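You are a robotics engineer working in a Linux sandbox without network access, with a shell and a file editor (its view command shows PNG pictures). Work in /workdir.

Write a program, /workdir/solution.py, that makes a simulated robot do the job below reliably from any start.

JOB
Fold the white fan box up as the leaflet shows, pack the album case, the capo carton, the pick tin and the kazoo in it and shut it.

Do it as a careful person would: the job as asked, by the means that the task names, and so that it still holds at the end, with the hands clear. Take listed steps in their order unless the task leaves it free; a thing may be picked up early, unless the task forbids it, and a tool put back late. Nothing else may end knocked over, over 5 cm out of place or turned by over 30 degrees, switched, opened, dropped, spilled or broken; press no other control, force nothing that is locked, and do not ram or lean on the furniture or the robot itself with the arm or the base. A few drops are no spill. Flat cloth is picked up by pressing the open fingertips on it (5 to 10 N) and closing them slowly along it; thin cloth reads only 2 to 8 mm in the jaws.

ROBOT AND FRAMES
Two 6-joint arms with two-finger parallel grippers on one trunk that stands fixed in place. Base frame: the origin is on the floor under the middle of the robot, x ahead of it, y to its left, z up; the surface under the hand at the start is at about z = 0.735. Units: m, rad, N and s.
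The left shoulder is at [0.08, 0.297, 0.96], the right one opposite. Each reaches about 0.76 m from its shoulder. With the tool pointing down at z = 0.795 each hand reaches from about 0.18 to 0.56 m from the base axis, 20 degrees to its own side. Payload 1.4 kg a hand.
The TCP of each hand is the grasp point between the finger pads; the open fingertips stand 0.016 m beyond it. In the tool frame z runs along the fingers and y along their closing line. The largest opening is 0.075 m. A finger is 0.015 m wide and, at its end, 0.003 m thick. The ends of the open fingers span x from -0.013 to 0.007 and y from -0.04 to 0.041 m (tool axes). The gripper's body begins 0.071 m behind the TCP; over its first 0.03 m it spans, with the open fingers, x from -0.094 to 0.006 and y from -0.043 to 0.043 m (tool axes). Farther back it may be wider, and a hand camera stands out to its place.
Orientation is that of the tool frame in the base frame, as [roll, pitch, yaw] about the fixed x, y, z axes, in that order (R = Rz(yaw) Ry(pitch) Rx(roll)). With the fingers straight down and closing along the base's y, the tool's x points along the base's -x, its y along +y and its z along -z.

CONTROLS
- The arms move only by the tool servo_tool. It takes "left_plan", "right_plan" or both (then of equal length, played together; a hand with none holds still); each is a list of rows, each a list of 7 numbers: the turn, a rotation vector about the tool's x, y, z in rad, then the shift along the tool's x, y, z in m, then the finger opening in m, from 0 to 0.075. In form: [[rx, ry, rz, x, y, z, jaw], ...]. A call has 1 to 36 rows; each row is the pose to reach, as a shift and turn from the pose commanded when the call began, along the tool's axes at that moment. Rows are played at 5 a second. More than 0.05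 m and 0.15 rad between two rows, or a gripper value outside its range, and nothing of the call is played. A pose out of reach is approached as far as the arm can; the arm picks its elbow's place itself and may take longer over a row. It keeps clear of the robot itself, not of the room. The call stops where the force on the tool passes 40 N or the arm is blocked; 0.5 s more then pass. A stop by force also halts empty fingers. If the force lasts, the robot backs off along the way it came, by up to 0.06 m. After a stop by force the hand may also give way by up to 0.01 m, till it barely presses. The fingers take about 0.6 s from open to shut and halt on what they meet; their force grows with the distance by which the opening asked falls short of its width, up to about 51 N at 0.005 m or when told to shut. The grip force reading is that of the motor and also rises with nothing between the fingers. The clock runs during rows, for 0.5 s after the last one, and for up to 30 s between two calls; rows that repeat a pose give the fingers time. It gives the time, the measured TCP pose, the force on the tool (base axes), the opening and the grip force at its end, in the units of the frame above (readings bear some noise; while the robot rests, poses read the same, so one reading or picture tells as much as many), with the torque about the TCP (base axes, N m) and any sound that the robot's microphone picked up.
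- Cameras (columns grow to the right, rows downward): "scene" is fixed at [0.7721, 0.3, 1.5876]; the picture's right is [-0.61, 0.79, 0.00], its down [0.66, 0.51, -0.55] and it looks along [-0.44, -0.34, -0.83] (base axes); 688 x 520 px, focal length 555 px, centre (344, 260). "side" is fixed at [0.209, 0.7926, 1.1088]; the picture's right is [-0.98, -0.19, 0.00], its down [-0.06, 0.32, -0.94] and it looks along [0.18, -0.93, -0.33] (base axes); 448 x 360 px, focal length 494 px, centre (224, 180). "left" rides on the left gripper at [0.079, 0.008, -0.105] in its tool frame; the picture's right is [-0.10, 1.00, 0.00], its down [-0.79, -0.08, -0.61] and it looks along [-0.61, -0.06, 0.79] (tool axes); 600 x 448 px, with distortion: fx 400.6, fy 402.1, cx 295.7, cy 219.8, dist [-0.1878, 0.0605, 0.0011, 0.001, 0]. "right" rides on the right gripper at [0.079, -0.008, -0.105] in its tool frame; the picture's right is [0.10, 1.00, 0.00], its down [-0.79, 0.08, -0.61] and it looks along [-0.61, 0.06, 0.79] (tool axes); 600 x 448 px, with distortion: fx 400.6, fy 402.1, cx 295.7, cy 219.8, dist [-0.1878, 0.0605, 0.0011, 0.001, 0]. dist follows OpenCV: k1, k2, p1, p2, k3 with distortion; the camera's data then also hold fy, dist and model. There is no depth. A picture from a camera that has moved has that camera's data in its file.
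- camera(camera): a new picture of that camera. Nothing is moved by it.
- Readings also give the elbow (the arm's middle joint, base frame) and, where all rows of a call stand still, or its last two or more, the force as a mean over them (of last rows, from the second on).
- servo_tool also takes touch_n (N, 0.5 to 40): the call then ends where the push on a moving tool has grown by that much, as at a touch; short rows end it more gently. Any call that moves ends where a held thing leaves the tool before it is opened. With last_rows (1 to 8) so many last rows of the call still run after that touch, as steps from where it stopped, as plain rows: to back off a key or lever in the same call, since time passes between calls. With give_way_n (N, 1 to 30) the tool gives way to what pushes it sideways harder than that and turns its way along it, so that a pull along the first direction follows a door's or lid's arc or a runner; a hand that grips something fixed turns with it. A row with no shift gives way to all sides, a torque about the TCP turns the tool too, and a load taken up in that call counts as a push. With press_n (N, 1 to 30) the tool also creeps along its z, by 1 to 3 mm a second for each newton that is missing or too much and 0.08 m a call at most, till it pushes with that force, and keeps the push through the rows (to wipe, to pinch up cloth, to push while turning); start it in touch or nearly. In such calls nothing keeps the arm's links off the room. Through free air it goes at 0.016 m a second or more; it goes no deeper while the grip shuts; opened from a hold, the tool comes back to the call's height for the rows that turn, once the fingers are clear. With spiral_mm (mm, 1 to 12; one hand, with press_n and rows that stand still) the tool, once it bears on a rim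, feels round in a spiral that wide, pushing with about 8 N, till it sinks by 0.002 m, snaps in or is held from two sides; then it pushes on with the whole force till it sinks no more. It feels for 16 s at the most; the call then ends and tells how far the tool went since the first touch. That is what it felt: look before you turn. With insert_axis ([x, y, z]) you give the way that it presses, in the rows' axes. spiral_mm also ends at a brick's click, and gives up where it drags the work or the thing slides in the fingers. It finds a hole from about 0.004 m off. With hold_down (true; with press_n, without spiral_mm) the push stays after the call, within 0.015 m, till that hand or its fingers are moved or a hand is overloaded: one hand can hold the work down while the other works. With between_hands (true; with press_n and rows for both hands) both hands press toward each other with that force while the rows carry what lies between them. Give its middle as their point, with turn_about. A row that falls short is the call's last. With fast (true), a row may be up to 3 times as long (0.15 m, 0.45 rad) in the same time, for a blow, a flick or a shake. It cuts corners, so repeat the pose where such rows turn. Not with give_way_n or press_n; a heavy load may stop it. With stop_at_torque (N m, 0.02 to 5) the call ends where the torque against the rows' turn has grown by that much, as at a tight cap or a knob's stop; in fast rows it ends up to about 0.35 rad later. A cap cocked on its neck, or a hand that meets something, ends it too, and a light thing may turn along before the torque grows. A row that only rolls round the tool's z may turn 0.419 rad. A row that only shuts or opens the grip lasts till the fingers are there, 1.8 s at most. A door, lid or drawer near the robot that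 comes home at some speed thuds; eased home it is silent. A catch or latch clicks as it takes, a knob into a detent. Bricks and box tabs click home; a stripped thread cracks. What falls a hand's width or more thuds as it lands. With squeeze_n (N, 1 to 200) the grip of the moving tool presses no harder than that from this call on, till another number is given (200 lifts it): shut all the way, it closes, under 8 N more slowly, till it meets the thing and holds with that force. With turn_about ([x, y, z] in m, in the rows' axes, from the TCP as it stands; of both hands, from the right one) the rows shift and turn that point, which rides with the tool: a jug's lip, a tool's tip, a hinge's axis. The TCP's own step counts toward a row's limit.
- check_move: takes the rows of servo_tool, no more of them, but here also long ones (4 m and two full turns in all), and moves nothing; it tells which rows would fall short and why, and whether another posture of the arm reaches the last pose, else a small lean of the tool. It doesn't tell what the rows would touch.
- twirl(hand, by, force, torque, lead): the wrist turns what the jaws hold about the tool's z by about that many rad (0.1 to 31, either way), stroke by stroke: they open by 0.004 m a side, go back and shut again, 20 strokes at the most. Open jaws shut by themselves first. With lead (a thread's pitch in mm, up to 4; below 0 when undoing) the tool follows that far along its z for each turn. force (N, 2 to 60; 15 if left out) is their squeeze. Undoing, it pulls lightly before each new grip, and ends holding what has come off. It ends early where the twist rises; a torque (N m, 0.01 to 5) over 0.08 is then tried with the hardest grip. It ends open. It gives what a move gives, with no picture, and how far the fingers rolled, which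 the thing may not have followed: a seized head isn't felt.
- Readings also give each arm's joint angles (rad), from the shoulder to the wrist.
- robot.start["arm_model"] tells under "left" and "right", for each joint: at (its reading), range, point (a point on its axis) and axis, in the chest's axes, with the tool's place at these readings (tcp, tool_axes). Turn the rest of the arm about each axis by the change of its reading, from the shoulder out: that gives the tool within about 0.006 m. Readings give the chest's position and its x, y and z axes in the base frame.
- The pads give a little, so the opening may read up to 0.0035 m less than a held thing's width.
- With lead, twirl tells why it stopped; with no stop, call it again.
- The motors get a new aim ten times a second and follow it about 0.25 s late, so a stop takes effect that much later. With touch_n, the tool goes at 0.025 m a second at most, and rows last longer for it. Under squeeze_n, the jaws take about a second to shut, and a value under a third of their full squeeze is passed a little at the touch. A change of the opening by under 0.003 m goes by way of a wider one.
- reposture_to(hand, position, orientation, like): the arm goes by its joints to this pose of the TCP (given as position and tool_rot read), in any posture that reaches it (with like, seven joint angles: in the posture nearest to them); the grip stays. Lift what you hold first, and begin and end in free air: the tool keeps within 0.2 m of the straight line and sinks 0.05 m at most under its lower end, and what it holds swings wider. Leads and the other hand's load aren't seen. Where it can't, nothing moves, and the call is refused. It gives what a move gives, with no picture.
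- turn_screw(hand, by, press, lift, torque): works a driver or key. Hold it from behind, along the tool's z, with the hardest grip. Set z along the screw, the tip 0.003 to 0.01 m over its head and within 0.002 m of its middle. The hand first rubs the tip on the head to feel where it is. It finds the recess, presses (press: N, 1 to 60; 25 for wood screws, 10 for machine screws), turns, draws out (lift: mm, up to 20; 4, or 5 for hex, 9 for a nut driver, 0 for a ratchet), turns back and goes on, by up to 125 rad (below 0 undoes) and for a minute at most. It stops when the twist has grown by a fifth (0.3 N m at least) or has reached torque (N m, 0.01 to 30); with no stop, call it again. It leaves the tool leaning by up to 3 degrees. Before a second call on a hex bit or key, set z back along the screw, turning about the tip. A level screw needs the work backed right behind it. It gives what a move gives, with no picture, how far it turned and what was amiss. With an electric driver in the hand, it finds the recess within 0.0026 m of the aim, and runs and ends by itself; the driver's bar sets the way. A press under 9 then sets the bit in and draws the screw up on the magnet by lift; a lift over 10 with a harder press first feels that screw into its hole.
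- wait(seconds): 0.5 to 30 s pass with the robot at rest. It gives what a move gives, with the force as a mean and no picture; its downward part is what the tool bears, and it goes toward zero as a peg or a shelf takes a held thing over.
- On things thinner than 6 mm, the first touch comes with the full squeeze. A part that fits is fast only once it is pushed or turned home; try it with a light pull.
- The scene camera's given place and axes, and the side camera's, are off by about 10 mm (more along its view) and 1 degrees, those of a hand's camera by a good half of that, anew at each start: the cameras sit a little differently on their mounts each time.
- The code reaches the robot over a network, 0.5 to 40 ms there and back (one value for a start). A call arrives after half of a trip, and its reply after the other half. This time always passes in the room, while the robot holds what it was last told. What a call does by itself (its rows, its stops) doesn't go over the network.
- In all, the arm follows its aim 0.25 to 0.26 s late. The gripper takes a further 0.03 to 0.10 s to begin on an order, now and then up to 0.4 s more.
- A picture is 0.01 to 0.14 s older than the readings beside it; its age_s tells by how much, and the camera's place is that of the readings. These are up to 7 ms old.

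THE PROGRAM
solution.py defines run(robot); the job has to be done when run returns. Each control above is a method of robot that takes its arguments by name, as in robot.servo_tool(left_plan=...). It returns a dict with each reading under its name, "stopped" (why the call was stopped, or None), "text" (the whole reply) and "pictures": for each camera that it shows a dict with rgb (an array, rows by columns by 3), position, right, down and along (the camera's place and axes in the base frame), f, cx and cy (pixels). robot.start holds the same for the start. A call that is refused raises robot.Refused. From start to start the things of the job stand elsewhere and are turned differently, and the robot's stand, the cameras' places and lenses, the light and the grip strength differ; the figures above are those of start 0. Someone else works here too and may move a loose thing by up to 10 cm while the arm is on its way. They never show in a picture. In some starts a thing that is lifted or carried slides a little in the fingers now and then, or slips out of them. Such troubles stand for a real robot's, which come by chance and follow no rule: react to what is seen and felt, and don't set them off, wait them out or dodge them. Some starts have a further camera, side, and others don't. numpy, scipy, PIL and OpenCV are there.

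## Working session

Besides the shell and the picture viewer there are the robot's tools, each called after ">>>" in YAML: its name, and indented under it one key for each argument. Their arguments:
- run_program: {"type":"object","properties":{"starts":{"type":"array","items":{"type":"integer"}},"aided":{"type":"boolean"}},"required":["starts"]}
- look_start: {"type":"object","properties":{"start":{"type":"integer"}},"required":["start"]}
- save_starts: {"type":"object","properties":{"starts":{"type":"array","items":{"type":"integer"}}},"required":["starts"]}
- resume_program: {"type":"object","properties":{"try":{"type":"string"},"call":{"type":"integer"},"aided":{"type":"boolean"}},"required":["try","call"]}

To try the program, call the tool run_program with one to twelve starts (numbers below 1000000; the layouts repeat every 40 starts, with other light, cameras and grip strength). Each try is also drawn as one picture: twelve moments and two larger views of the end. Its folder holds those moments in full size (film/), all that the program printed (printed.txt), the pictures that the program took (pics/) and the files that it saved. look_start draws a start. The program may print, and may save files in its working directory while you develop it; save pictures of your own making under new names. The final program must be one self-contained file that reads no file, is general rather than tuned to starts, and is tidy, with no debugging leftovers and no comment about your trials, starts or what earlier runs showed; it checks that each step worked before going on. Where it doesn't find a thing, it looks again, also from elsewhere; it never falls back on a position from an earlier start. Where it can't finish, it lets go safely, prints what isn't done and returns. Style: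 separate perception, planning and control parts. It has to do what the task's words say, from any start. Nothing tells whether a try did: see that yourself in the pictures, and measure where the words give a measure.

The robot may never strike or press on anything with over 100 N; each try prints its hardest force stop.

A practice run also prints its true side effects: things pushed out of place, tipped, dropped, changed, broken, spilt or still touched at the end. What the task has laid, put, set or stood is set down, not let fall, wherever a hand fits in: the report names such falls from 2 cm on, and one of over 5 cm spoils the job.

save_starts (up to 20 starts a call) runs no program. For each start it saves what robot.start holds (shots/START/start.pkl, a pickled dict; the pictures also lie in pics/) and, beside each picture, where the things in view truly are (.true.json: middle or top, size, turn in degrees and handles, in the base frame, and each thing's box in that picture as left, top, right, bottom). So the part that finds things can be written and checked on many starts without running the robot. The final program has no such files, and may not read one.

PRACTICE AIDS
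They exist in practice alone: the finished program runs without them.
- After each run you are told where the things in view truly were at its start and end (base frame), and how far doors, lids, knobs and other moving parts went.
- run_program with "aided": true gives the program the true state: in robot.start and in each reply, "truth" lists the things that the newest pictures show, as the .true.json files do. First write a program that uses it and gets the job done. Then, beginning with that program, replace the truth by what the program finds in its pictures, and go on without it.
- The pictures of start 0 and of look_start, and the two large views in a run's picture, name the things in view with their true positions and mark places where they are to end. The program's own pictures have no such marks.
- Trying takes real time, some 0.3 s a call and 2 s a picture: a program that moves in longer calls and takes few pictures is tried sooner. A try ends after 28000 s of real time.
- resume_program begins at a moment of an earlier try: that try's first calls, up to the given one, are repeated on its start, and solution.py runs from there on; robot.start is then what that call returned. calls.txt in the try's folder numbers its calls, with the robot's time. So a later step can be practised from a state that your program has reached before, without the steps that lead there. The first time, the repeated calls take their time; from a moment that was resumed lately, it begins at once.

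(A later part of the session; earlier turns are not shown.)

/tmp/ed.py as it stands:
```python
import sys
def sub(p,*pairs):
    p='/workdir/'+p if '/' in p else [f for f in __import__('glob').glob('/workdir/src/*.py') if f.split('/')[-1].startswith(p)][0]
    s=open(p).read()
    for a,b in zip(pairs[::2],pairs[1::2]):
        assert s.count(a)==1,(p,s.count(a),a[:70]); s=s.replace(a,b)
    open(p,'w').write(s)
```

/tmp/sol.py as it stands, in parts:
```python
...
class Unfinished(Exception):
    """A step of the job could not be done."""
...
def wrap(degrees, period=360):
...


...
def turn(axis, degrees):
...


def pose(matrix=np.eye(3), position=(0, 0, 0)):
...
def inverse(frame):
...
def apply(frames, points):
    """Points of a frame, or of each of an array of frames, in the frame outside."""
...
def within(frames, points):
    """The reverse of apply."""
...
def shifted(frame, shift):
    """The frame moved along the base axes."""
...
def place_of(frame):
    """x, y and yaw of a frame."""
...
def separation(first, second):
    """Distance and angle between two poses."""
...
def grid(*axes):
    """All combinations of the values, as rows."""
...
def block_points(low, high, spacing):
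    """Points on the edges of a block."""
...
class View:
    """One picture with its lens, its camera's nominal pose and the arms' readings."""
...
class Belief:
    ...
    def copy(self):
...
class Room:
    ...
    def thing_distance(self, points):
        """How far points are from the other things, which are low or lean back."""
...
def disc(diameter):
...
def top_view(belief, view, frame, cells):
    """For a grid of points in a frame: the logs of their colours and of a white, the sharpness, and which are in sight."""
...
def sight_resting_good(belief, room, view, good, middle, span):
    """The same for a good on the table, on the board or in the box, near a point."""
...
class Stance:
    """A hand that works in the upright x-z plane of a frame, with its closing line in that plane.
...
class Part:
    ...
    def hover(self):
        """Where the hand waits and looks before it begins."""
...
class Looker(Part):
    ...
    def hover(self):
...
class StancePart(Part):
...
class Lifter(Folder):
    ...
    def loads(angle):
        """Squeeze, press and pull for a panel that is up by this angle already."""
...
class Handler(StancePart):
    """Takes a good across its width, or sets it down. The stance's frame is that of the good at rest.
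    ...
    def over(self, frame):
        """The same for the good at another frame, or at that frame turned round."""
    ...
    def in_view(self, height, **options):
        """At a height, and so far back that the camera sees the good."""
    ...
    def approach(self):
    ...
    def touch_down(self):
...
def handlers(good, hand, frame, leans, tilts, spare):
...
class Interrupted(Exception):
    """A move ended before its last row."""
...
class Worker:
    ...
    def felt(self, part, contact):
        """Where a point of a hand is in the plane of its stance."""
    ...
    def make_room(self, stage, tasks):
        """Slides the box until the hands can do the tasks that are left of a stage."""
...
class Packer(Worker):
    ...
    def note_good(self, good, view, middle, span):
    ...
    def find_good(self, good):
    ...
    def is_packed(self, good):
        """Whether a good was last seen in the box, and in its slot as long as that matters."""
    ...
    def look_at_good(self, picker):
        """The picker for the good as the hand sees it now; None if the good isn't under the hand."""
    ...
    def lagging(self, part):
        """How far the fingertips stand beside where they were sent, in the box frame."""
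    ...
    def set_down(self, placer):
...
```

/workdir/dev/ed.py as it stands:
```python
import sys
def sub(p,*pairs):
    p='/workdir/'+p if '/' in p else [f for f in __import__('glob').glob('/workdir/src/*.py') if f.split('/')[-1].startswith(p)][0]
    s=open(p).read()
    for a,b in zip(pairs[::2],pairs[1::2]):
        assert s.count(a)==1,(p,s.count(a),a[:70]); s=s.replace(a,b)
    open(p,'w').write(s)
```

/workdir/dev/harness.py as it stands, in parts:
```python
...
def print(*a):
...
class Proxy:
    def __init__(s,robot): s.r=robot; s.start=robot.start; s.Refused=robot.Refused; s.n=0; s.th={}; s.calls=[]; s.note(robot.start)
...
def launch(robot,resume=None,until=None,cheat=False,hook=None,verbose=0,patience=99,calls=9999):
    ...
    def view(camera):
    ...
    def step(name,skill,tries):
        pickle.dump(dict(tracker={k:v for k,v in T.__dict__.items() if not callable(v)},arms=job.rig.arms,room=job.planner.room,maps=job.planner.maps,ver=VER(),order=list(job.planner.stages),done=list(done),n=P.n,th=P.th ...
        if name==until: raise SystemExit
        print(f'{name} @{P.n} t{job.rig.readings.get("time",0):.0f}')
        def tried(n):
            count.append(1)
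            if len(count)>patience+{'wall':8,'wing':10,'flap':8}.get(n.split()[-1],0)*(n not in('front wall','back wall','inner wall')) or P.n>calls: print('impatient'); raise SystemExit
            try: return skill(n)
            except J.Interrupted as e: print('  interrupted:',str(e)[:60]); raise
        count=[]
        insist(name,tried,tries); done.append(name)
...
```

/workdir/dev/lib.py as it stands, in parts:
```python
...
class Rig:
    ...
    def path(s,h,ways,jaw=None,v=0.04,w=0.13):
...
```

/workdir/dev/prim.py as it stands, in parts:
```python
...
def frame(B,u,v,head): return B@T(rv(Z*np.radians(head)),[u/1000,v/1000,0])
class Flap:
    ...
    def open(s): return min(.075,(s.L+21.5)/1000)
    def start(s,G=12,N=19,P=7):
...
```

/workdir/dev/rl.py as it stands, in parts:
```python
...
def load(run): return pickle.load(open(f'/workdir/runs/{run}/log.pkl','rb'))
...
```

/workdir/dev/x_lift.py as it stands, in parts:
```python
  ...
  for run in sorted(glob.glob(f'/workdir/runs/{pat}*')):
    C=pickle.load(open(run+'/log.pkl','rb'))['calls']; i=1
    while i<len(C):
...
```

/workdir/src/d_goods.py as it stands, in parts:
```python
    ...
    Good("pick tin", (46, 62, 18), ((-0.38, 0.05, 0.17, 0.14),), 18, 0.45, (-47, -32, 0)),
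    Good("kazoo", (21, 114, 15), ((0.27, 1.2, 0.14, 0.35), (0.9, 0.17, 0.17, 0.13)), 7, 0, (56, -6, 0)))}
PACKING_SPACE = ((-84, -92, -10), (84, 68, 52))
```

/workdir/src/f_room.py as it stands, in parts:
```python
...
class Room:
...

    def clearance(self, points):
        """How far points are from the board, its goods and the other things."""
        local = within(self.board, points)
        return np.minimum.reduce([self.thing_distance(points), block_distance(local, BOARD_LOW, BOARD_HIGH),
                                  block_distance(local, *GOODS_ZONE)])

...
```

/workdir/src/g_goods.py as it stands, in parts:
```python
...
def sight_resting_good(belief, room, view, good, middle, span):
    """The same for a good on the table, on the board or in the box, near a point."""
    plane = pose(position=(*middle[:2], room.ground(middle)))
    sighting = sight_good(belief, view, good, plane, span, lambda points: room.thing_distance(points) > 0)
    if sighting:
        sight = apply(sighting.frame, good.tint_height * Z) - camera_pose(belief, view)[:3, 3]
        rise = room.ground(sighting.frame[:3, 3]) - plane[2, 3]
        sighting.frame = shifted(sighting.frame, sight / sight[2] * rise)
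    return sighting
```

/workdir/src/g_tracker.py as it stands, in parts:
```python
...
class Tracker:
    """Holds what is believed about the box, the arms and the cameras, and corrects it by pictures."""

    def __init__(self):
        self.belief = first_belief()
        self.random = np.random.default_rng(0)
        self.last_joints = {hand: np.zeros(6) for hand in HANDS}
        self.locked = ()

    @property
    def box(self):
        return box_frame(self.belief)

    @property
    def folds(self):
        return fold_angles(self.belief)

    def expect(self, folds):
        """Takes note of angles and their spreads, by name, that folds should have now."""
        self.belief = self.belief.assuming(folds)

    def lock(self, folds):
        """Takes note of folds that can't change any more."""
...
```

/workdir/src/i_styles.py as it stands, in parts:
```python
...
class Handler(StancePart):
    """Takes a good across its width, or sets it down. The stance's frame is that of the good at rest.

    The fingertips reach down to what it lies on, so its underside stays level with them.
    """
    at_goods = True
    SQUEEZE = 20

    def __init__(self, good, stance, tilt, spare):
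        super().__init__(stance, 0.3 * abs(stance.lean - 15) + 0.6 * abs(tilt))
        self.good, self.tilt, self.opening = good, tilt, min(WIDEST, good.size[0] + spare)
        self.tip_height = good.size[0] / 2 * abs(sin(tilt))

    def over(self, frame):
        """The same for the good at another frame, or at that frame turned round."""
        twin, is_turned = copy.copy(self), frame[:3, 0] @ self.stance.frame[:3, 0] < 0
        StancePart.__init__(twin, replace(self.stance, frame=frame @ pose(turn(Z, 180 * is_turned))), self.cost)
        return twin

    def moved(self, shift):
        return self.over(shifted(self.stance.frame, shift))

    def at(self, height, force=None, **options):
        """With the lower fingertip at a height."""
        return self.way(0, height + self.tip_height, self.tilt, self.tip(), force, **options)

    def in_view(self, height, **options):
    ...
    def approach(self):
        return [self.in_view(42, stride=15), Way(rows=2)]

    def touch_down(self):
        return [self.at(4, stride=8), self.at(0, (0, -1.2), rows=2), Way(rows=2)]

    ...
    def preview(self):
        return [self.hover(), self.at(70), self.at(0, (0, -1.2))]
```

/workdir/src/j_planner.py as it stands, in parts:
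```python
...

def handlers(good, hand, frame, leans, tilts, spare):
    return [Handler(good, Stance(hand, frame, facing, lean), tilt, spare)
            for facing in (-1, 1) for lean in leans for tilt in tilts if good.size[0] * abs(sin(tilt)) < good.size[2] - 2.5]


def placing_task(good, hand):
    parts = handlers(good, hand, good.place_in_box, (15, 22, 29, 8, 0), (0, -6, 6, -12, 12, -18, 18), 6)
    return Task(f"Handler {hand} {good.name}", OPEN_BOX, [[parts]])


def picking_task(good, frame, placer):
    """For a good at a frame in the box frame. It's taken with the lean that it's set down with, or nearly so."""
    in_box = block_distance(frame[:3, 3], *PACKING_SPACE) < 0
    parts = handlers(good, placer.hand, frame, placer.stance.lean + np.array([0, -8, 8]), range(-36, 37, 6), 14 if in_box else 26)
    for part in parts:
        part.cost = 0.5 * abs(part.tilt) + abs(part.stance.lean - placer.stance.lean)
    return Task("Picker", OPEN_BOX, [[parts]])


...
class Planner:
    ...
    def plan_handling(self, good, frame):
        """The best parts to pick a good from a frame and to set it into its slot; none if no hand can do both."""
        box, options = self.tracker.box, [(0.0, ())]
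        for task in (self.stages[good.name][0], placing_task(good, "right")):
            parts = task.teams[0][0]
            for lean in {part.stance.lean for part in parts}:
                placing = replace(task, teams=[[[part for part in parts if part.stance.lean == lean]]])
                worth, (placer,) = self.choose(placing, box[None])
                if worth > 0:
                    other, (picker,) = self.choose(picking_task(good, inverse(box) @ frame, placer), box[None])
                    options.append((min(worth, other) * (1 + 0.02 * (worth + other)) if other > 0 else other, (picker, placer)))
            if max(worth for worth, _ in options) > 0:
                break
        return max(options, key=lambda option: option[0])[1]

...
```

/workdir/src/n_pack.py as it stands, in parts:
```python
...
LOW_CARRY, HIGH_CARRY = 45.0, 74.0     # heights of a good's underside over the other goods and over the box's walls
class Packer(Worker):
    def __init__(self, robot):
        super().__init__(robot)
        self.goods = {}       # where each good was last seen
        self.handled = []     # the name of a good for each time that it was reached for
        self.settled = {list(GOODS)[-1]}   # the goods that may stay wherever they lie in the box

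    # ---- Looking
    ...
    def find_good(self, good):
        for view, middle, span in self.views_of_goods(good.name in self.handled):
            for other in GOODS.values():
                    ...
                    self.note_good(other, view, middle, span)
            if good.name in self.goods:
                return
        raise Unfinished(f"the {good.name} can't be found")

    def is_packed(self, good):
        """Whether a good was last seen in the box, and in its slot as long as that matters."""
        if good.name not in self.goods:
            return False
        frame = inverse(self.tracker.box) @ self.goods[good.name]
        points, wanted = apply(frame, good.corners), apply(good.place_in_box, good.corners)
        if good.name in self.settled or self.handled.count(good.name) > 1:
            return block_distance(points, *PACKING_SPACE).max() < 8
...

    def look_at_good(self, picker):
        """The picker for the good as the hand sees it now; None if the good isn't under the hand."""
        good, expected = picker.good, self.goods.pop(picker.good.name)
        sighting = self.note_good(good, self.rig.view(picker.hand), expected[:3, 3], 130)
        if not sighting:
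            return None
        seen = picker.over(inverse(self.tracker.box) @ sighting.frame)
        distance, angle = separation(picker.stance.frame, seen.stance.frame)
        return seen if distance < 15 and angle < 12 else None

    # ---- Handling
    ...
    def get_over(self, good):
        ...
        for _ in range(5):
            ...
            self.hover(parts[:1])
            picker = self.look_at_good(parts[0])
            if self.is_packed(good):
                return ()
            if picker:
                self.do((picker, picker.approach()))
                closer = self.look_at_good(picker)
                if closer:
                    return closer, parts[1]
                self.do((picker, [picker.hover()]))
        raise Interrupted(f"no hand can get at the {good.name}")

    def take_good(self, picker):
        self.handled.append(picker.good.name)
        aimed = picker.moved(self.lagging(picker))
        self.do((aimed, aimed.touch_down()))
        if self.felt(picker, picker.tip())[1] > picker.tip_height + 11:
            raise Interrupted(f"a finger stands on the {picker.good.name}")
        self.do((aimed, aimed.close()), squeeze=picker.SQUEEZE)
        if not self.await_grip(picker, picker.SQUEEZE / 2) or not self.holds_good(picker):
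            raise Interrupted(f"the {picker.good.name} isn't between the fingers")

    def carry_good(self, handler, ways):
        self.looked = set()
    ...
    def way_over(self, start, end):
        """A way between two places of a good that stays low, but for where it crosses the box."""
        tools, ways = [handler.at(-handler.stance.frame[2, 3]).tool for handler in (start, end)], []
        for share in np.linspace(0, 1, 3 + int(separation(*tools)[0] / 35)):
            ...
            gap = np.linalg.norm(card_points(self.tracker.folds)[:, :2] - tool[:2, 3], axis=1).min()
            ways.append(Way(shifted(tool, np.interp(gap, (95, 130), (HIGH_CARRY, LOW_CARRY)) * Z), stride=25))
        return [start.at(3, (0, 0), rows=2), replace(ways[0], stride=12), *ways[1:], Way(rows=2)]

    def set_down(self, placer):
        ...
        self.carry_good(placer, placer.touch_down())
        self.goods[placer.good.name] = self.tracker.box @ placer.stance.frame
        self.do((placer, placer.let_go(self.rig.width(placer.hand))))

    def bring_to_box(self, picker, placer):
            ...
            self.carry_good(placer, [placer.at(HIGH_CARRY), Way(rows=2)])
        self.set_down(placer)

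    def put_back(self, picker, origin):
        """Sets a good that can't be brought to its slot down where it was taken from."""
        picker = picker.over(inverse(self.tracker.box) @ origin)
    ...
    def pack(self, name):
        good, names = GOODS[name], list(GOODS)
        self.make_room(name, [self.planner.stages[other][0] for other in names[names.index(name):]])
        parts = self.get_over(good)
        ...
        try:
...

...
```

```bash
cd /workdir && PYTHONPATH=dev python - <<'E'
from ed import sub
sub('i_','''    """Takes a good across its width, or sets it down. The stance's frame is that of the good at rest.

    The fingertips reach down to what it lies on, so its underside stays level with them.
    """''','''    """Takes a good across its width, or sets it down.

    The fingertips reach down to what it lies on, so its underside stays level with them.
    """''',
'''    def __init__(self, good, stance, tilt, spare):
        super().__init__(stance, 0.3 * abs(stance.lean - 15) + 0.6 * abs(tilt))
        self.good, self.tilt, self.opening = good, tilt, min(WIDEST, good.size[0] + spare)
        self.tip_height = good.size[0] / 2 * abs(sin(tilt))
''','''    def __init__(self, good, stance, tilt, gap):
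        super().__init__(stance, 0.3 * abs(stance.lean - 15) + 0.6 * abs(tilt))
        self.good, self.tilt, self.gap, self.opening = good, tilt, gap, good.size[0] + 2 * gap
        self.tip_height = good.size[0] / 2 * abs(sin(tilt))
        self.rest, self.offset = stance.frame, np.zeros(3)     # the good's frame, and the fingers' middle in it
''',
'''        twin, is_turned = copy.copy(self), frame[:3, 0] @ self.stance.frame[:3, 0] < 0
        StancePart.__init__(twin, replace(self.stance, frame=frame @ pose(turn(Z, 180 * is_turned))), self.cost)
        return twin

    def moved(self, shift):
        return self.over(shifted(self.stance.frame, shift))
''','''        twin, is_turned = copy.copy(self), frame[:3, 0] @ self.rest[:3, 0] < 0
        twin.rest = frame @ pose(turn(Z, 180 * is_turned))
        StancePart.__init__(twin, replace(self.stance, frame=twin.rest @ pose(position=self.offset)), self.cost)
        return twin

    def moved(self, shift):
        return self.over(shifted(self.rest, shift))

    def gripping(self, along, gaps):
        """The same at a place along the good, with a gap between each finger and it."""
        twin = copy.copy(self)
        twin.offset, twin.opening = np.array([(gaps[1] - gaps[0]) / 2, along, 0]), self.good.size[0] + sum(gaps)
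        return twin.over(self.rest)

    def beside(self, obstacles):
        """The same with the fingers where they have most room between the good and these points."""
        x, y, _ = within(self.rest, obstacles).T
        options = []
        for along in self.good.size[1] * np.array([0, -0.17, 0.17, -0.33, 0.33]):
            rooms = np.array([np.min(side * x[(np.abs(y - along) < 16) & (side * x > 0)], initial=99) for side in (-1, 1)])
            gaps = np.clip((rooms - self.good.size[0] / 2 - 3) / 2, 2, self.gap)
            options.append((min(*gaps, 10) - 0.1 * abs(along), along, gaps))
        return self.gripping(*max(options, key=lambda option: option[0])[1:])

    def following(self, picker):
        """The same for the good as a picker has taken it."""
        return self.gripping(picker.offset[1] * picker.stance.facing * self.stance.facing, (self.gap, self.gap))
''',
'''        """With the lower fingertip at a height."""
        return self.way(0, height + self.tip_height, self.tilt, self.tip(), force, **options)
''','''        """With the lower fingertip at a height. Above the goods the hand comes and goes the way it's tilted."""
        x = -max(0, height - 25) * sin(self.tilt) / cos(self.tilt)
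        return self.way(x, height + self.tip_height, self.tilt, self.tip(), force, **options)
''',
'return [self.in_view(42, stride=15), Way(rows=2)]','return [self.in_view(42, stride=15, jaw=self.opening), Way(rows=2)]',
'return [self.at(4, stride=8), self.at(0, (0, -1.2), rows=2), Way(rows=2)]','return [self.at(25, (0, 0), stride=10), self.at(4, stride=8), self.at(0, (0, -1.2), rows=2), Way(rows=2)]',
'return [self.hover(), self.at(70), self.at(0, (0, -1.2))]','return [self.hover(), self.at(65), self.at(25), self.at(0, (0, -1.2))]')
sub('j_','def handlers(good, hand, frame, leans, tilts, spare):\n    return [Handler(good, Stance(hand, frame, facing, lean), tilt, spare)','def handlers(good, hand, frame, leans, tilts, gap):\n    return [Handler(good, Stance(hand, frame, facing, lean), tilt, gap)',
'(0, -6, 6, -12, 12, -18, 18), 6)','(0, -6, 6, -12, 12, -18, 18), 3)','14 if in_box else 26','7 if in_box else 13',
'box, options = self.tracker.box, [(0.0, ())]','box, options = self.tracker.box, [(-9.0, ())]')
sub('d_','''    @property
    def place_in_box''','''    @property
    def rim(self):
        return block_points((-self.size[0] / 2, -self.size[1] / 2, 0), (self.size[0] / 2, self.size[1] / 2, 0), 5)

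    @property
    def place_in_box''')
sub('g_go','lambda points: room.thing_distance(points) > 0)','room.is_open)')
sub('f_','''    def clearance(self''','''    def is_open(self, points):
        """Whether points are over the table, where none of the other things stands."""
        return (self.thing_distance(points) > 0) & (points[..., 0] > self.edge)

    def clearance(self''')
sub('n_','''        self.handled = []     # the name of a good for each time that it was reached for
''','''        self.handled = []     # the name of a good for each time that it was reached for
        self.released = {}    # where in the box each good was let go of
''',
'''            if good.name in self.goods:
                return
        raise Unfinished(f"the {good.name} can't be found")
''','''            if good.name in self.goods:
                return
        if good.name not in self.released:
            raise Unfinished(f"the {good.name} can't be found")
        # It was let go of in the box and lies nowhere else, so it's hidden in there.
        self.goods[good.name] = self.tracker.box @ self.released[good.name]
''',
'''    def look_at_good(self, picker):
        """The picker for the good as the hand sees it now; None if the good isn't under the hand."""
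        good, expected = picker.good, self.goods.pop(picker.good.name)
        sighting = self.note_good(good, self.rig.view(picker.hand), expected[:3, 3], 130)
        if not sighting:
            return None
        seen = picker.over(inverse(self.tracker.box) @ sighting.frame)
        distance, angle = separation(picker.stance.frame, seen.stance.frame)
        return seen if distance < 15 and angle < 12 else None
''','''    def aim_at_good(self, picker, view):
        """The picker for the good as the hand sees it now; None if the good isn't under the hand."""
        good, expected = picker.good, self.goods.pop(picker.good.name)
        sighting = self.note_good(good, view, expected[:3, 3], 130)
        if not sighting:
            return None
        seen = picker.over(inverse(self.tracker.box) @ sighting.frame)
        distance, angle = separation(picker.rest, seen.rest)
        return seen if distance < 15 and angle < 12 else None

    def neighbours(self, good, view):
        """Points on the rims of the goods that a view shows around a good, in the box frame."""
        middle, rims = self.goods[good.name][:3, 3], [np.empty((0, 3))]
        for other in GOODS.values():
            sighting = other != good and sight_resting_good(self.tracker.belief, self.planner.room, view, other, middle, 100)
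            if sighting:
                rims.append(apply(inverse(self.tracker.box) @ sighting.frame, other.rim))
        return np.vstack(rims)
''',
'''            picker = self.look_at_good(parts[0])
            if self.is_packed(good):
                return ()
            if picker:
                self.do((picker, picker.approach()))
                closer = self.look_at_good(picker)
                if closer:
                    return closer, parts[1]
''','''            view = self.rig.view(parts[0].hand)
            picker = self.aim_at_good(parts[0], view)
            if self.is_packed(good):
                return ()
            if picker:
                picker = picker.beside(self.neighbours(good, view))
                self.do((picker, picker.approach()))
                closer = self.aim_at_good(picker, self.rig.view(picker.hand))
                if closer:
                    return closer, parts[1].following(closer)
''',
'''            if good.name not in self.goods:
                self.find_good(good)
            parts = self.planner''','''            if good.name not in self.goods:
                self.find_good(good)
                if self.is_packed(good):
                    return ()
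            parts = self.planner''',
'''        aimed = picker.moved(self.lagging(picker))
        self.do((aimed, aimed.touch_down()))
        if self.felt(picker, picker.tip())[1] > picker.tip_height + 11:
            raise Interrupted(f"a finger stands on the {picker.good.name}")
''','''        lag = self.lagging(picker)
        for shift in (0, 3, -3):
            aimed = picker.moved(lag + shift * picker.rest[:3, 0])
            self.do((aimed, aimed.touch_down()))
            if self.felt(picker, picker.tip())[1] < picker.tip_height + 11:
                break
        else:
            raise Interrupted(f"a finger finds no room beside the {picker.good.name}")
''',
'''            raise Interrupted(f"the {picker.good.name} isn't between the fingers")
''','''            raise Interrupted(f"the {picker.good.name} isn't between the fingers")
        self.released.pop(picker.good.name, None)
''',
'''        tools, ways = [handler.at(-handler.stance.frame[2, 3]).tool for handler in (start, end)], []''','''        tools, ways = [handler.at(HIGH_CARRY - handler.rest[2, 3]).tool for handler in (start, end)], []''',
'np.interp(gap, (95, 130), (HIGH_CARRY, LOW_CARRY)) * Z','np.interp(gap, (95, 130), (0, LOW_CARRY - HIGH_CARRY)) * Z',
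'return [start.at(3, (0, 0), rows=2), replace(ways[0], stride=12)','return [start.at(3, (0, 0), rows=2), start.at(22, stride=12), replace(ways[0], stride=12)',
'self.tracker.box @ placer.stance.frame','self.tracker.box @ placer.rest',
'''        self.set_down(placer)

    def put_back''','''        self.set_down(placer)
        self.released[placer.good.name] = placer.rest

    def put_back''',
'''        self.make_room(name, [self.planner.stages[other][0] for other in names[names.index(name):]])''','''        self.make_room(name, [self.planner.stages[other][0] for other in names[names.index(name):]])''')
sub('dev/harness.py',"('goods','handled','settled')","('goods','handled','settled','released')")
E
python dev/t_near.py | head -9; python dev/rg.py 097_start6 394:a 396 400 414
```

```text
[208. 176.  -3.] 110.0 [ 0.  1. -1.  5.  1.  2.]
15 -1 -18 [-8.] [[44.  8.  2. 10.]] [[59. 22. 12. 20.]] [[104. 143. 120. 115.]] [ 14. -10.  -3.]
15 -1 -30 [-11.] [[82. 22. -1. 15.]] [[94. 35. 12. 30.]] [[ 51. 104. 145. 156.]] [16. -9. -7.]
15 -1 18 [-42.] [[-17. -13. -17. -31.]] [[-17. -10. -18. -32.]] [[37. 34. 18.  8.]] [  6. -11.   5.]
15 -1 30 [-50.] [[-31. -17. -30. -32.]] [[-40. -16. -29. -31.]] [[ 32.  13.  -6. -16.]] [  2. -11.   5.]
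15 1 -18 [-9.] [[40. 10.  2. 10.]] [[51. 21. 12. 17.]] [[-9.  8.  3.  3.]] [ 13. -10.  -4.]
15 1 -30 [-10.] [[78. 24.  0. 15.]] [[87. 34. 11. 30.]] [[15. 28. 23. 22.]] [13. -9. -8.]
15 1 18 [-171.] [[-17. -13. -17. -31.]] [[-19. -11. -17. -30.]] [[-171. -101.  -86.  -86.]] [  4. -12.   2.]
15 1 30 [-176.] [[-20. -17. -30. -32.]] [[-25. -18. -28. -28.]] [[-175. -176. -135. -134.]] [  1. -12.   1.]
394:a 0.36 [-4. -1. -1.]
396 none
400 none
414 0.45 [-1. -3. -7.]
```

View /workdir/dev/v/a.png

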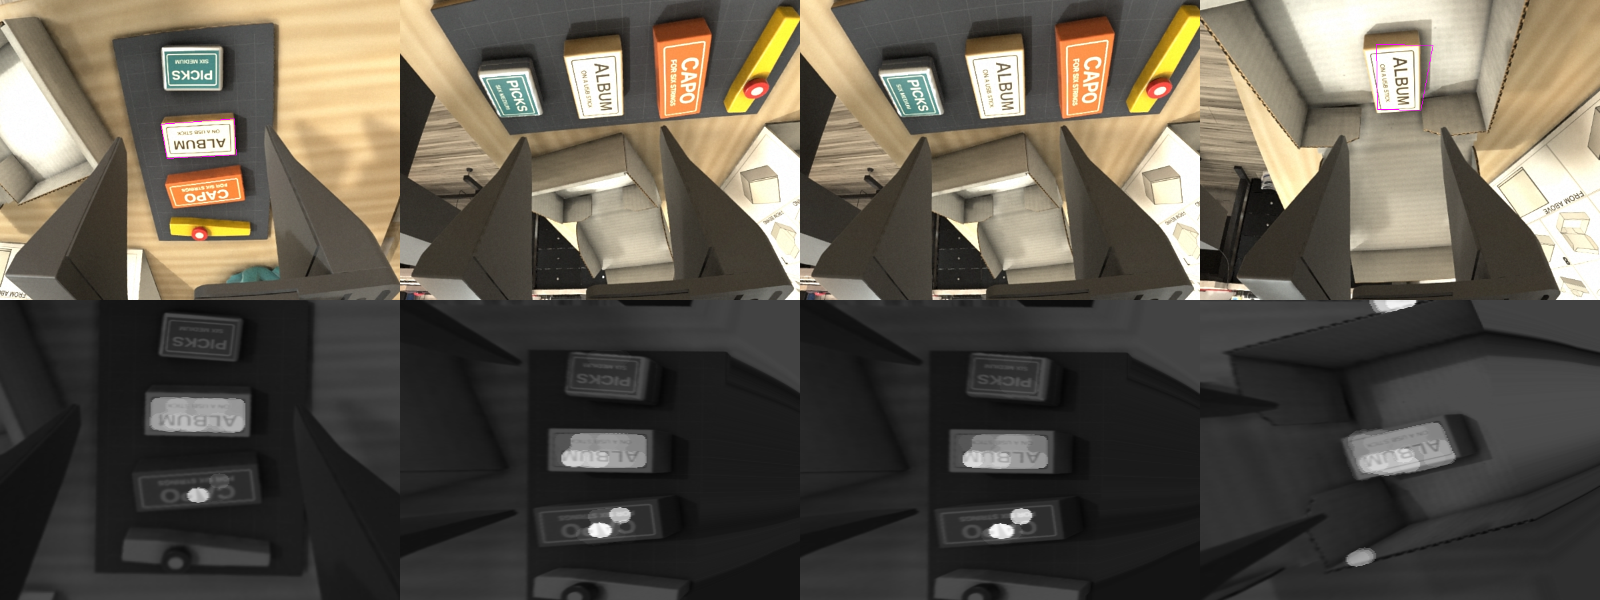

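```bash
cd /workdir && cat > dev/t_seen.py <<'E'
"""replay all logged looks at goods"""
import sys,pickle,glob; sys.path[:0]=['/workdir/src','/workdir/dev']; sys.dont_write_bytecode=True
from o_job import *
np.set_printoptions(precision=0,suppress=True,linewidth=200)
for run in sorted(r for p in sys.argv[2:] for r in glob.glob(f'/workdir/runs/{p}*')):
    L=pickle.load(open(run+'/log.pkl','rb'))['looks']; room=pickle.load(open(max(glob.glob(run+'/[a-km-z]*.pkl')),'rb'))['room']; o=[]
    for l in L:
        if not l.get('good','x').startswith(sys.argv[1]): continue
        B=pickle.loads(l['tracker'])['belief']; cam,(pic,rd)=l['views'][0]; v=View(cam,dict(pic,rgb=cv2.imdecode(pic['rgb'],1)),rd); g=GOODS[l['good']]
        s=sight_resting_good(B,room,v,g,l['middle'],l['span']); t=l['th'].get(g.name)
        o.append(f"{l['n']}:"+(f"{s.score:.2f}{np.r_[s.frame[:2,3]-np.array(t['centre'][:2])*1e3,wrap(place_of(s.frame)[2]-t['yaw']-90,180)].round().astype(int)}".replace(' ',',').replace(',,',',').replace('[,','[') if s and t else '-'))
    print(run[-9:],*o)
E
python dev/t_seen.py a 097; PYTHONPATH=dev python - <<'E'
from ed import sub
sub('g_go','''    printed = np.clip(2 * (green - ground) / (good.ink * sharpness) - 1, 0, 1) * bright
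    if good.ink > 0:
        return tinted * cv2.dilate(printed, disc(31))
    # The pale good has the tint of the table and the card, so only the patch that its print encloses counts.
    return cv2.morphologyEx(cv2.morphologyEx(printed, cv2.MORPH_CLOSE, disc(15)) * tinted, cv2.MORPH_OPEN, disc(15))
''','''    glare = np.clip((ground - np.log(245)) / 0.04, 0, 1)
    printed = np.clip(2 * (green - ground) / (good.ink * sharpness * (1 - 0.6 * glare)) - 1, 0, 1) * bright
    if good.ink > 0:
        return tinted * cv2.dilate(printed, disc(31))
    # The pale good has the tint of the table and the card, so only the patch that its print encloses counts.
    patch = cv2.morphologyEx(printed, cv2.MORPH_CLOSE, disc(15)) * np.maximum(tinted, glare)
    return cv2.morphologyEx(patch.astype(np.float32), cv2.MORPH_OPEN, disc(15))
''')
sub('j_','options = self.tracker.box, [(-9.0, ())]','options = self.tracker.box, [(-14.0, ())]')
E
echo; python dev/t_seen.py a 097;  python dev/t_seen.py c 097_start6; python dev/t_seen.py p 097_start6; python dev/t_seen.py k 097_start6
```

```text
97_start1 354:0.75[1,-3,-1] 356:0.73[3,-3,-1] 358:0.81[3,-10,-1] 366:0.88[-5,-9,-5] 406:0.54[10,-8,-2]
7_start13 385:0.75[-5,-2,-1] 387:0.74[-2,-1,-1] 389:0.81[-4,-8,-1] 397:0.87[-1,-2,-9] 435:- 438:0.73[-8,11,5]
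7_start19 337:0.53[-10,-5,-2] 339:0.68[-7,0,-1] 341:0.68[-7,-6,5] 349:0.92[-12,-7,-2] 389:- 400:-
97_start2 428:0.50[-2,-2,-1] 430:0.58[3,9,2] 432:0.58[2,5,3] 435:0.58[2,9,3] 437:0.56[3,6,3] 444:0.60[4,4,3] 446:0.60[5,1,3]
97_start3 368:0.75[0,-5,-3] 370:0.71[2,-5,-2] 372:0.74[2,-11,-1] 380:0.89[-5,-7,-8] 418:0.56[0,-6,1]
97_start5 337:0.73[-4,7,-1] 339:0.69[-1,9,1] 341:0.71[0,0,7] 349:0.84[4,6,-4] 387:- 390:0.80[-5,17,6]
97_start6 394:0.36[-4,-1,-1] 396:- 398:0.36[-4,-2,-1] 400:- 402:0.60[-5,-2,-1] 404:0.48[-3,1,2] 406:0.56[-3,-8,4] 414:0.45[-1,-3,-7] 452:0.37[-1,-8,-29]
97_start7 453:0.72[-18,-3,-1] 455:0.67[-16,-1,,2] 457:0.65[-16,-5,,2] 465:0.77[-14,-5,,1]

97_start1 354:0.75[1,-3,-1] 356:0.73[3,-3,-1] 358:0.81[3,-10,-1] 366:0.88[-5,-9,-5] 406:0.54[10,-8,-2]
7_start13 385:0.75[-5,-2,-1] 387:0.74[-2,-1,-1] 389:0.81[-4,-8,-1] 397:0.87[-1,-2,-9] 435:- 438:0.73[-8,11,5]
7_start19 337:0.53[-10,-5,-2] 339:0.68[-7,0,-1] 341:0.68[-7,-6,5] 349:0.92[-12,-7,-2] 389:- 400:-
97_start2 428:0.50[-2,-2,-1] 430:0.58[3,9,2] 432:0.58[2,5,3] 435:0.58[2,9,3] 437:0.56[3,6,3] 444:0.60[4,4,3] 446:0.60[5,1,3]
97_start3 368:0.75[0,-5,-3] 370:0.71[2,-5,-2] 372:0.74[2,-11,-1] 380:0.89[-5,-7,-8] 418:0.56[0,-6,1]
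97_start5 337:0.73[-4,7,-1] 339:0.69[-1,9,1] 341:0.71[0,0,7] 349:0.84[4,6,-4] 387:- 390:0.80[-5,17,6]
97_start6 394:0.73[-4,-2,-2] 396:0.71[-4,-1,-1] 398:0.74[-5,-2,-3] 400:0.74[-3,-2,0] 402:0.76[-6,-2,-3] 404:0.74[-4,-1,-1] 406:0.80[-4,-8,-1] 414:0.88[-4,-6,-8] 452:0.70[-8,-7,2]
97_start7 453:0.72[-18,-3,-1] 455:0.67[-16,-1,,2] 457:0.65[-16,-5,,2] 465:0.77[-14,-5,,1]
97_start6 394:0.64[-4,-4,-1] 416:0.82[-3,-5,-1] 418:0.79[-4,-8,0] 426:0.71[-12,,0,-2] 452:0.72[-2,-5,-2]
97_start6 394:0.76[-4,-1,0] 428:0.75[0,-2,-2] 430:0.77[-1,-4,-2] 438:0.73[-5,-4,-6] 452:0.72[-7,-4,-6]
97_start6 394:0.56[-8,-4,-1] 440:0.37[-3,-6,-2] 442:0.48[-5,-6,-1] 450:0.72[-1,-17,,0] 452:0.74[1,-13,,0]
```

```bash
cd /workdir && python - <<'E'
import sys,pickle,glob; sys.path[:0]=['/workdir/src','/workdir/dev']; sys.dont_write_bytecode=True
from o_job import *
np.set_printoptions(precision=2,suppress=True)
for run in glob.glob('runs/097*'):
  L=pickle.load(open(run+'/log.pkl','rb'))['looks']; room=pickle.load(open(run+'/tray.pkl','rb'))['room']
  for l in [l for l in L if l.get('good')=='kazoo'][1:3]:
    B=pickle.loads(l['tracker'])['belief']; cam,(pic,rd)=l['views'][0]; v=View(cam,dict(pic,rgb=cv2.imdecode(pic['rgb'],1)),rd); g=GOODS['kazoo']
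    s=sight_resting_good(B,room,v,g,l['middle'],l['span'])
    if not s: continue
    c,w,sh,se=top_view(B,v,s.frame,grid(np.arange(-3,4),np.arange(-20,21),[10]).reshape(7,41,3)); t=(c[...,:2]-c[...,1:]).reshape(-1,2)
    print(run[-8:],l['n'],round(s.score,2),np.percentile(t,[30,70],axis=0).T.ravel(),np.exp(np.median(c.reshape(-1,3),0)).round()-8)
E
```

```text
_start19 377 0.79 [0.23 0.81 0.12 1.08] [177.  94.  47.]
_start19 379 0.73 [0.24 0.89 0.3  1.1 ] [163.  68.  41.]
_start13 423 0.52 [0.21 0.64 0.67 0.81] [199. 134.  76.]
_start13 425 0.57 [0.22 0.8  0.8  0.92] [171.  94.  52.]
7_start3 406 0.61 [0.18 0.67 0.72 0.9 ] [144. 101.  52.]
7_start3 408 0.67 [0.19 0.81 0.8  1.  ] [135.  81.  39.]
7_start5 375 0.55 [0.2  0.51 0.12 0.83] [184. 143.  67.]
7_start5 377 0.52 [0.2  0.73 0.12 0.84] [175. 109.  63.]
7_start1 392 0.84 [0.2  0.35 0.59 1.07] [164. 134.  42.]
7_start1 394 0.8 [0.2  0.38 0.86 1.11] [165. 132.  40.]
7_start6 440 0.37 [0.05 0.45 0.47 0.88] [243. 193.  89.]
7_start6 442 0.48 [0.11 0.7  0.71 0.83] [230. 150.  88.]
```

```bash
cd /workdir && sed -i 's/(0.27, 1.2, 0.14, 0.35)/(0.19, 1.1, 0.15, 0.29)/' src/d_goods.py && python dev/t_seen.py k 097 | cut -c1-230; python dev/lc.py 097_start1 38 46 | cut -c1-200;  python dev/lc.py 097_start6 36 42 | cut -c1-200; python dev/lc.py 097_start5 58 62 | cut -c1-200; python dev/lc.py 097_start13 290 303 | cut -c1-200; sed -n '/^class Folder/,/^class Overfolder/p' src/i_styles.py | sed -n '22,200p'
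```

```text
97_start1 354:0.41[1,-31,,8] 392:0.87[2,-12,-1] 394:0.83[3,-8,-1] 396:0.77[2,-13,-1] 404:0.74[-3,-19,,0] 406:0.70[9,-20,,6]
7_start13 385:0.64[-2,-6,1] 423:0.58[-1,-5,-1] 425:0.64[-3,-10,-1] 433:0.77[-1,-24,-1] 435:0.72[-3,-4,2]
7_start19 337:0.61[1,-12,-2] 377:0.78[-12,-6,,1] 379:0.73[-13,-10,,1] 387:0.63[-6,-19,,0] 389:0.63[-3,-5,7] 400:0.61[-3,-4,8]
97_start2 428:0.69[0,-5,1]
97_start3 368:0.65[4,-12,-2] 406:0.70[0,-12,-3] 408:0.74[-1,-16,-2] 416:0.74[-5,-28,-2] 418:0.75[7,-22,,5]
97_start5 337:0.65[-2,6,0] 375:0.62[-3,1,-1] 377:0.57[-4,-6,-1] 385:0.71[2,-10,,0] 387:0.75[0,4,3]
97_start6 394:0.55[-2,-5,0] 440:0.57[-4,0,-1] 442:0.59[-6,-5,-1] 450:0.77[-1,-17,-1] 452:0.76[0,-13,,0]
97_start7 453:0.46[-18,-33,,8]
38 lift_flat:60 t105  L tip[ -1. 535. 249.] aim[  1. 532. 250.] F[ 0. -0.  1.] w75.0 g0 R tip[ 91. -22.   4.] aim[112. -21.  17.] F[ 2.  0. 16.] w20.2 g0 | [ 392. -126.   13.] e [-4. -5. -0.] FS=7 
39 lift:35 t108  R tip[117. -21.  72.] aim[118. -21.  75.] F[-5. -1.  0.] w74.9 g0 | [ 389. -127.   13.] e [-1. -4. -0.]  
41 lift_further:66 t113  L tip[ -1. 535. 249.] aim[  2. 532. 250.] F[ 1. -0.  0.] w75.0 g0 R tip[109. -19.  -1.] aim[116. -21.   1.] F[ 6.  2. 16.] w65.8 g8 | [ 390. -127.   13.] e [-5. -5. -0.]  
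42 lift_further:69 t120  R tip[ 95. -20.  10.] aim[109. -21.  20.] F[ 1. -0.  8.] w19.8 g0 | [ 385. -128.   14.] e [ 0. -4. -1.] FS=11 
43 lift:35 t124  R tip[117. -20.  73.] aim[118. -21.  75.] F[-3.  0. -0.] w75.0 g0 | [ 383. -128.   14.] e [ 2. -4. -1.]  
45 lift_further:66 t126  L tip[  8. 535. 249.] aim[ 11. 532. 250.] F[0. 0. 0.] w75.0 g0 R tip[116. -21.   3.] aim[115. -21.   1.] F[-1.  0.  1.] w74.9 g0 | [ 383. -128.   14.] e [-4. -5. -1.]  stopped
46 insist:30 t129  L tip[  8. 535. 249.] aim[  8. 535. 249.] F[ 0.  0. -0.] w75.0 g0 R tip[117. -21.  91.] aim[117. -21.  93.] F[-1.  0. -1.] w75.0 g0 | [ 383. -128.   14.] e [-4. -5. -1.]  
36 lift_flat:55 t89  L tip[-147.  578.  249.] aim[-144.  575.  250.] F[ 1. -0.  0.] w75.0 g0 R tip[109. -19.  -3.] aim[115. -21.   0.] F[ 5.  0. 17.] w61.9 g11 | [ 417. -187.    0.] e [-8. -4. -1.] FS
37 lift_flat:60 t96  R tip[ 89. -22.   4.] aim[111. -21.  16.] F[ 3.  1. 16.] w19.9 g0 | [ 417. -187.    0.] e [-8. -4. -1.] FS=8 
38 lift:35 t99  R tip[117. -21.  74.] aim[118. -21.  75.] F[-4. -1.  0.] w74.9 g0 | [ 413. -187.    0.] e [-4. -4. -1.]  
40 lift_further:66 t103  L tip[-145.  578.  249.] aim[-143.  576.  250.] F[ 0.  0. -0.] w75.0 g0 R tip[109. -20.  -1.] aim[116. -21.   1.] F[ 7.  1. 16.] w68.2 g8 | [ 416. -187.    0.] e [-9. -5. -1.]
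41 lift_further:69 t106  L tip[-146.  578.  249.] aim[-143.  576.  250.] F[-0.  1.  0.] w75.0 g0 R tip[113. -20.  13.] aim[109. -21.  20.] F[ 1. -1.  0.] w58.0 g0 | [ 412. -187.    0.] e [-5. -5. -1.]
42 insist:30 t110  L tip[-146.  578.  249.] aim[-146.  578.  249.] F[-1.  0.  0.] w75.0 g0 R tip[ 97. -20.  97.] aim[ 99. -20. 101.] F[ 1.  0. -1.] w74.9 g0 | [ 410. -187.    0.] e [-3. -5. -1.]  
58 lift:30 t150  L tip[187. 516. 248.] aim[188. 516. 249.] F[ 0.  0. -1.] w74.9 g0 R tip[-119.  -48.   74.] aim[-118.  -49.   75.] F[ 1.  0. -1.] w74.9 g0 | [ 363. -161.   29.] e [-3.  6.  0.]  
60 land_beside_edge:44 t152  L tip[186. 516. 248.] aim[187. 516. 249.] F[ 1. -1.  1.] w74.9 g0 R tip[-115.  -48.    4.] aim[-111.  -49.    4.] F[0. 0. 5.] w74.9 g0 | [ 363. -161.   29.] e [-3.  6.  0.
61 land_beside_edge:44 t153  R tip[-111.  -48.    4.] aim[-109.  -49.    4.] F[-0.  0.  3.] w74.9 g0 | [ 363. -161.   29.] e [-3.  6.  0.]  stopped in row 4 (right hand): the force on the tool passed 
62 insist:30 t157  L tip[186. 516. 248.] aim[186. 516. 248.] F[1. 0. 1.] w74.9 g0 R tip[-117.  -48.   95.] aim[-116.  -49.   94.] F[-0. -0. -2.] w74.9 g0 | [ 363. -161.   29.] e [-3.  6.  0.]  
290 lift:30 t763  L tip[ 13. 549. 251.] aim[ 16. 549. 249.] F[ 0. -0. -0.] w2.2 g0 R tip[ 111. -225.   74.] aim[ 110. -226.   76.] F[-2.  0. -1.] w68.8 g0 | [ 380. -147.   14.] e [-5. -2. -1.]  
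292 land_beside_edge:44 t765  R tip[  99. -225.    3.] aim[ 101. -226.    5.] F[ 0. -0.  5.] w68.8 g0 | [ 380. -147.   13.] e [-6. -3. -0.]  
293 lift_flat:53 t768  R tip[  97. -226.   -4.] aim[ 101. -226.    3.] F[ 1. -0. 18.] w60.1 g5 | [ 380. -147.   13.] e [-6. -3. -0.]  
294 lift_flat:55 t770  R tip[  95. -226.   -3.] aim[ 103. -226.    1.] F[ 7.  1. 18.] w58.9 g9 | [ 380. -147.   13.] e [-6. -3. -0.] fw=3 
295 lift_flat:60 t776  R tip[  92. -227.   10.] aim[  98. -226.   15.] F[ 0. -0.  0.] w20.6 g0 | [ 379. -147.   13.] e [-5. -3. -0.] fw=12 stopped in row 28 (right hand): the arm was blocked (hand on 
296 insist:30 t780  L tip[ 13. 549. 251.] aim[ 13. 549. 251.] F[-0.  0.  0.] w2.2 g0 R tip[  64. -215.   87.] aim[  71. -218.   95.] F[ 1. -1. -2.] w45.6 g0 | [ 378. -147.   13.] e [-4. -3. -0.]  
300 lift:30 t784  L tip[  7. 549. 252.] aim[  7. 549. 252.] F[ 1. -1. -1.] w2.2 g0 R tip[ 103. -217.   66.] aim[ 110. -219.   75.] F[-2.  2.  0.] w68.5 g0 | [ 378. -147.   13.] e [-5. -2. -1.]  
302 lift_further:66 t786  L tip[  8. 549. 252.] aim[  8. 549. 252.] F[-0.  1.  1.] w2.2 g0 R tip[ 100. -216.    1.] aim[ 106. -219.    2.] F[-0. -0.  3.] w68.5 g0 | [ 378. -147.   13.] e [-5. -2. -1.]
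303 insist:30 t790  R tip[ 103. -216.   89.] aim[ 103. -216.   91.] F[-1.  0. -1.] w74.5 g0 | [ 378. -147.   13.] e [-5. -2. -1.]  

    def take_raised_edge(self, angle, press, pull):
        wide, opening = self.inner(self.opening), self.reach * cos(angle) + 5
        return [self.way(-11, 8, -1, wide, stride=22), self.way(-11, 2, -1, wide, (0, -press)),
                self.way(-5, 2, -1, self.inner(opening), (-pull, -press), jaw=20, rows=7)]


class Lifter(Folder):
    """Lifts a panel a little by the friction of its edge on the outer finger."""
    PRESS, PULL, SQUEEZE = 19, 7, 14
    GAP = 3.5      # between the outer finger and the edge of a flat panel, when it lands

    def land(self, x):
        """Sets the outer finger on the table, outside the panel."""
        outer = self.outer(self.opening)
        return [self.way(x, 9, -6, outer, (0, 0), stride=22), self.way(x, 0, -6, outer, (0, -2), rows=3)]

    def standing(self, x, width, tilt, share, pull, **options):
        """With the outer finger at x and the inner one, on the card, bearing a share of the weight."""
        pushes = [self.push(-pull, -self.PRESS * (1 - share), self.outer(width)), self.push(0, -self.PRESS * share, self.inner(width))]
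        return self.way(x, 0, tilt, self.outer(width), pushes=pushes, **options)

    def close_gap(self, x):
        """Closes the jaws while both fingers bear weight, so that the outer one meets the edge at the table's level."""
        return [self.standing(x, self.opening, -3, 0.35, 2)] + [
            self.standing(x - step, self.opening - 3.5 * step, -3, 0.4, 3, jaw=self.opening - 3.5 * step, rows=2) for step in (1, 2, 3)]

    def take_flat_edge(self, x, width):
        """Shifts the weight to the inner finger while the jaws squeeze."""
        return [self.standing(x, width, tilt, share, pull, jaw=20, rows=2)
                for tilt, share, pull in np.linspace((-2.5, 0.6, 4), (-0.5, 1, self.PULL), 3)]

    def swing(self, angle, inner_x, squeeze, loads, gains):
        """Tilts the hand about the inner fingertip, so that the outer pad carries the edge up by the gains.

        loads are the press and the pull on the box at the beginning and at the end.
        """
        height, ways = self.reach * sin(angle), []
        for gain, (press, pull) in zip(gains, np.linspace(*loads, len(gains) + 1)[1:]):
            now = angle + gain
            edge = polar(self.reach, now) - [inner_x, 0]
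            width = np.sqrt(edge @ edge - height ** 2)
            tilt = angle_of(*edge) - angle_of(width, height)
            normal = squeeze + (pull * cos(tilt) + press * sin(tilt)) / 2
            friction = (230 / self.reach * min(1, gain / 8) - normal * sin(now - tilt)) / cos(now - tilt)
            on_edge = polar(-normal, tilt) + polar(friction, tilt + 90)
            pushes = [self.push(*(-on_edge - [pull, press]), self.inner(width)),
                      self.push(*on_edge, self.outer(width) - height * Z)]
            ways.append(self.way(inner_x, 2, tilt - 1, self.inner(width), pushes=pushes, jaw=20, rows=1))
        return ways

    def first_swing(self, width):
        return self.swing(0, self.reach - width, self.SQUEEZE, ((self.PRESS, self.PULL), (18, 4)), range(4, 35, 3))

    @staticmethod
    def loads(angle):
        """Squeeze, press and pull for a panel that is up by this angle already."""
        return [np.interp(angle, (5, 20), values) for values in ((11, 8), (17, 12), (5, 1))]

    def further_swing(self, angle):
        squeeze, press, pull = self.loads(angle)
        return self.swing(angle, -4, squeeze, ((press, pull), (12, 1)), range(4, 45, 4))

    def let_go(self):
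        return [self.way(-10, 6, 22, self.inner(self.opening), jaw=self.opening, pushes=[], rows=4), self.hover()]

    def preview(self):
        return [self.hover(), self.close_gap(self.reach)[0], self.first_swing(self.reach + 13)[-1],
                self.further_swing(12)[-1]]


class Bender(Folder):
    """Stands a raised panel up, pinches it at its crease and bends it over."""

    def stand_up(self, angle):
        return [self.way(-2, 2, 15, self.inner(self.reach * cos(angle) + 2), (0, -11), rows=4)]

    def pinch(self):
        return [self.way(-2, 3, 18, self.tip(), (0, -7), jaw=0, rows=8)]

    def pinched(self, tilt, **options):
        return self.way(*(polar(6, 90 + tilt) + [0, 1.2]), tilt, self.tip(), **options)

    def bend(self):
        pushes = [self.push(4, 0, self.tip()), self.push(-4, -4, self.tip() - 40 * Z)]
        return [self.pinched(30, force=(0, -4)), self.pinched(47 if "wall" in self.name else 30, pushes=pushes, rows=4)]

    def let_go(self):
        return [self.pinched(-5, force=(0, -1)), Way(jaw=30, rows=3), self.way(10, 80, -5, self.tip(), pushes=[])]

    def preview(self):
        return [self.hover(), self.take_raised_edge(35, 11, 1)[-1], replace(self.bend()[-1], jaw=3), self.let_go()[0]]


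class Overfolder(Folder):
```

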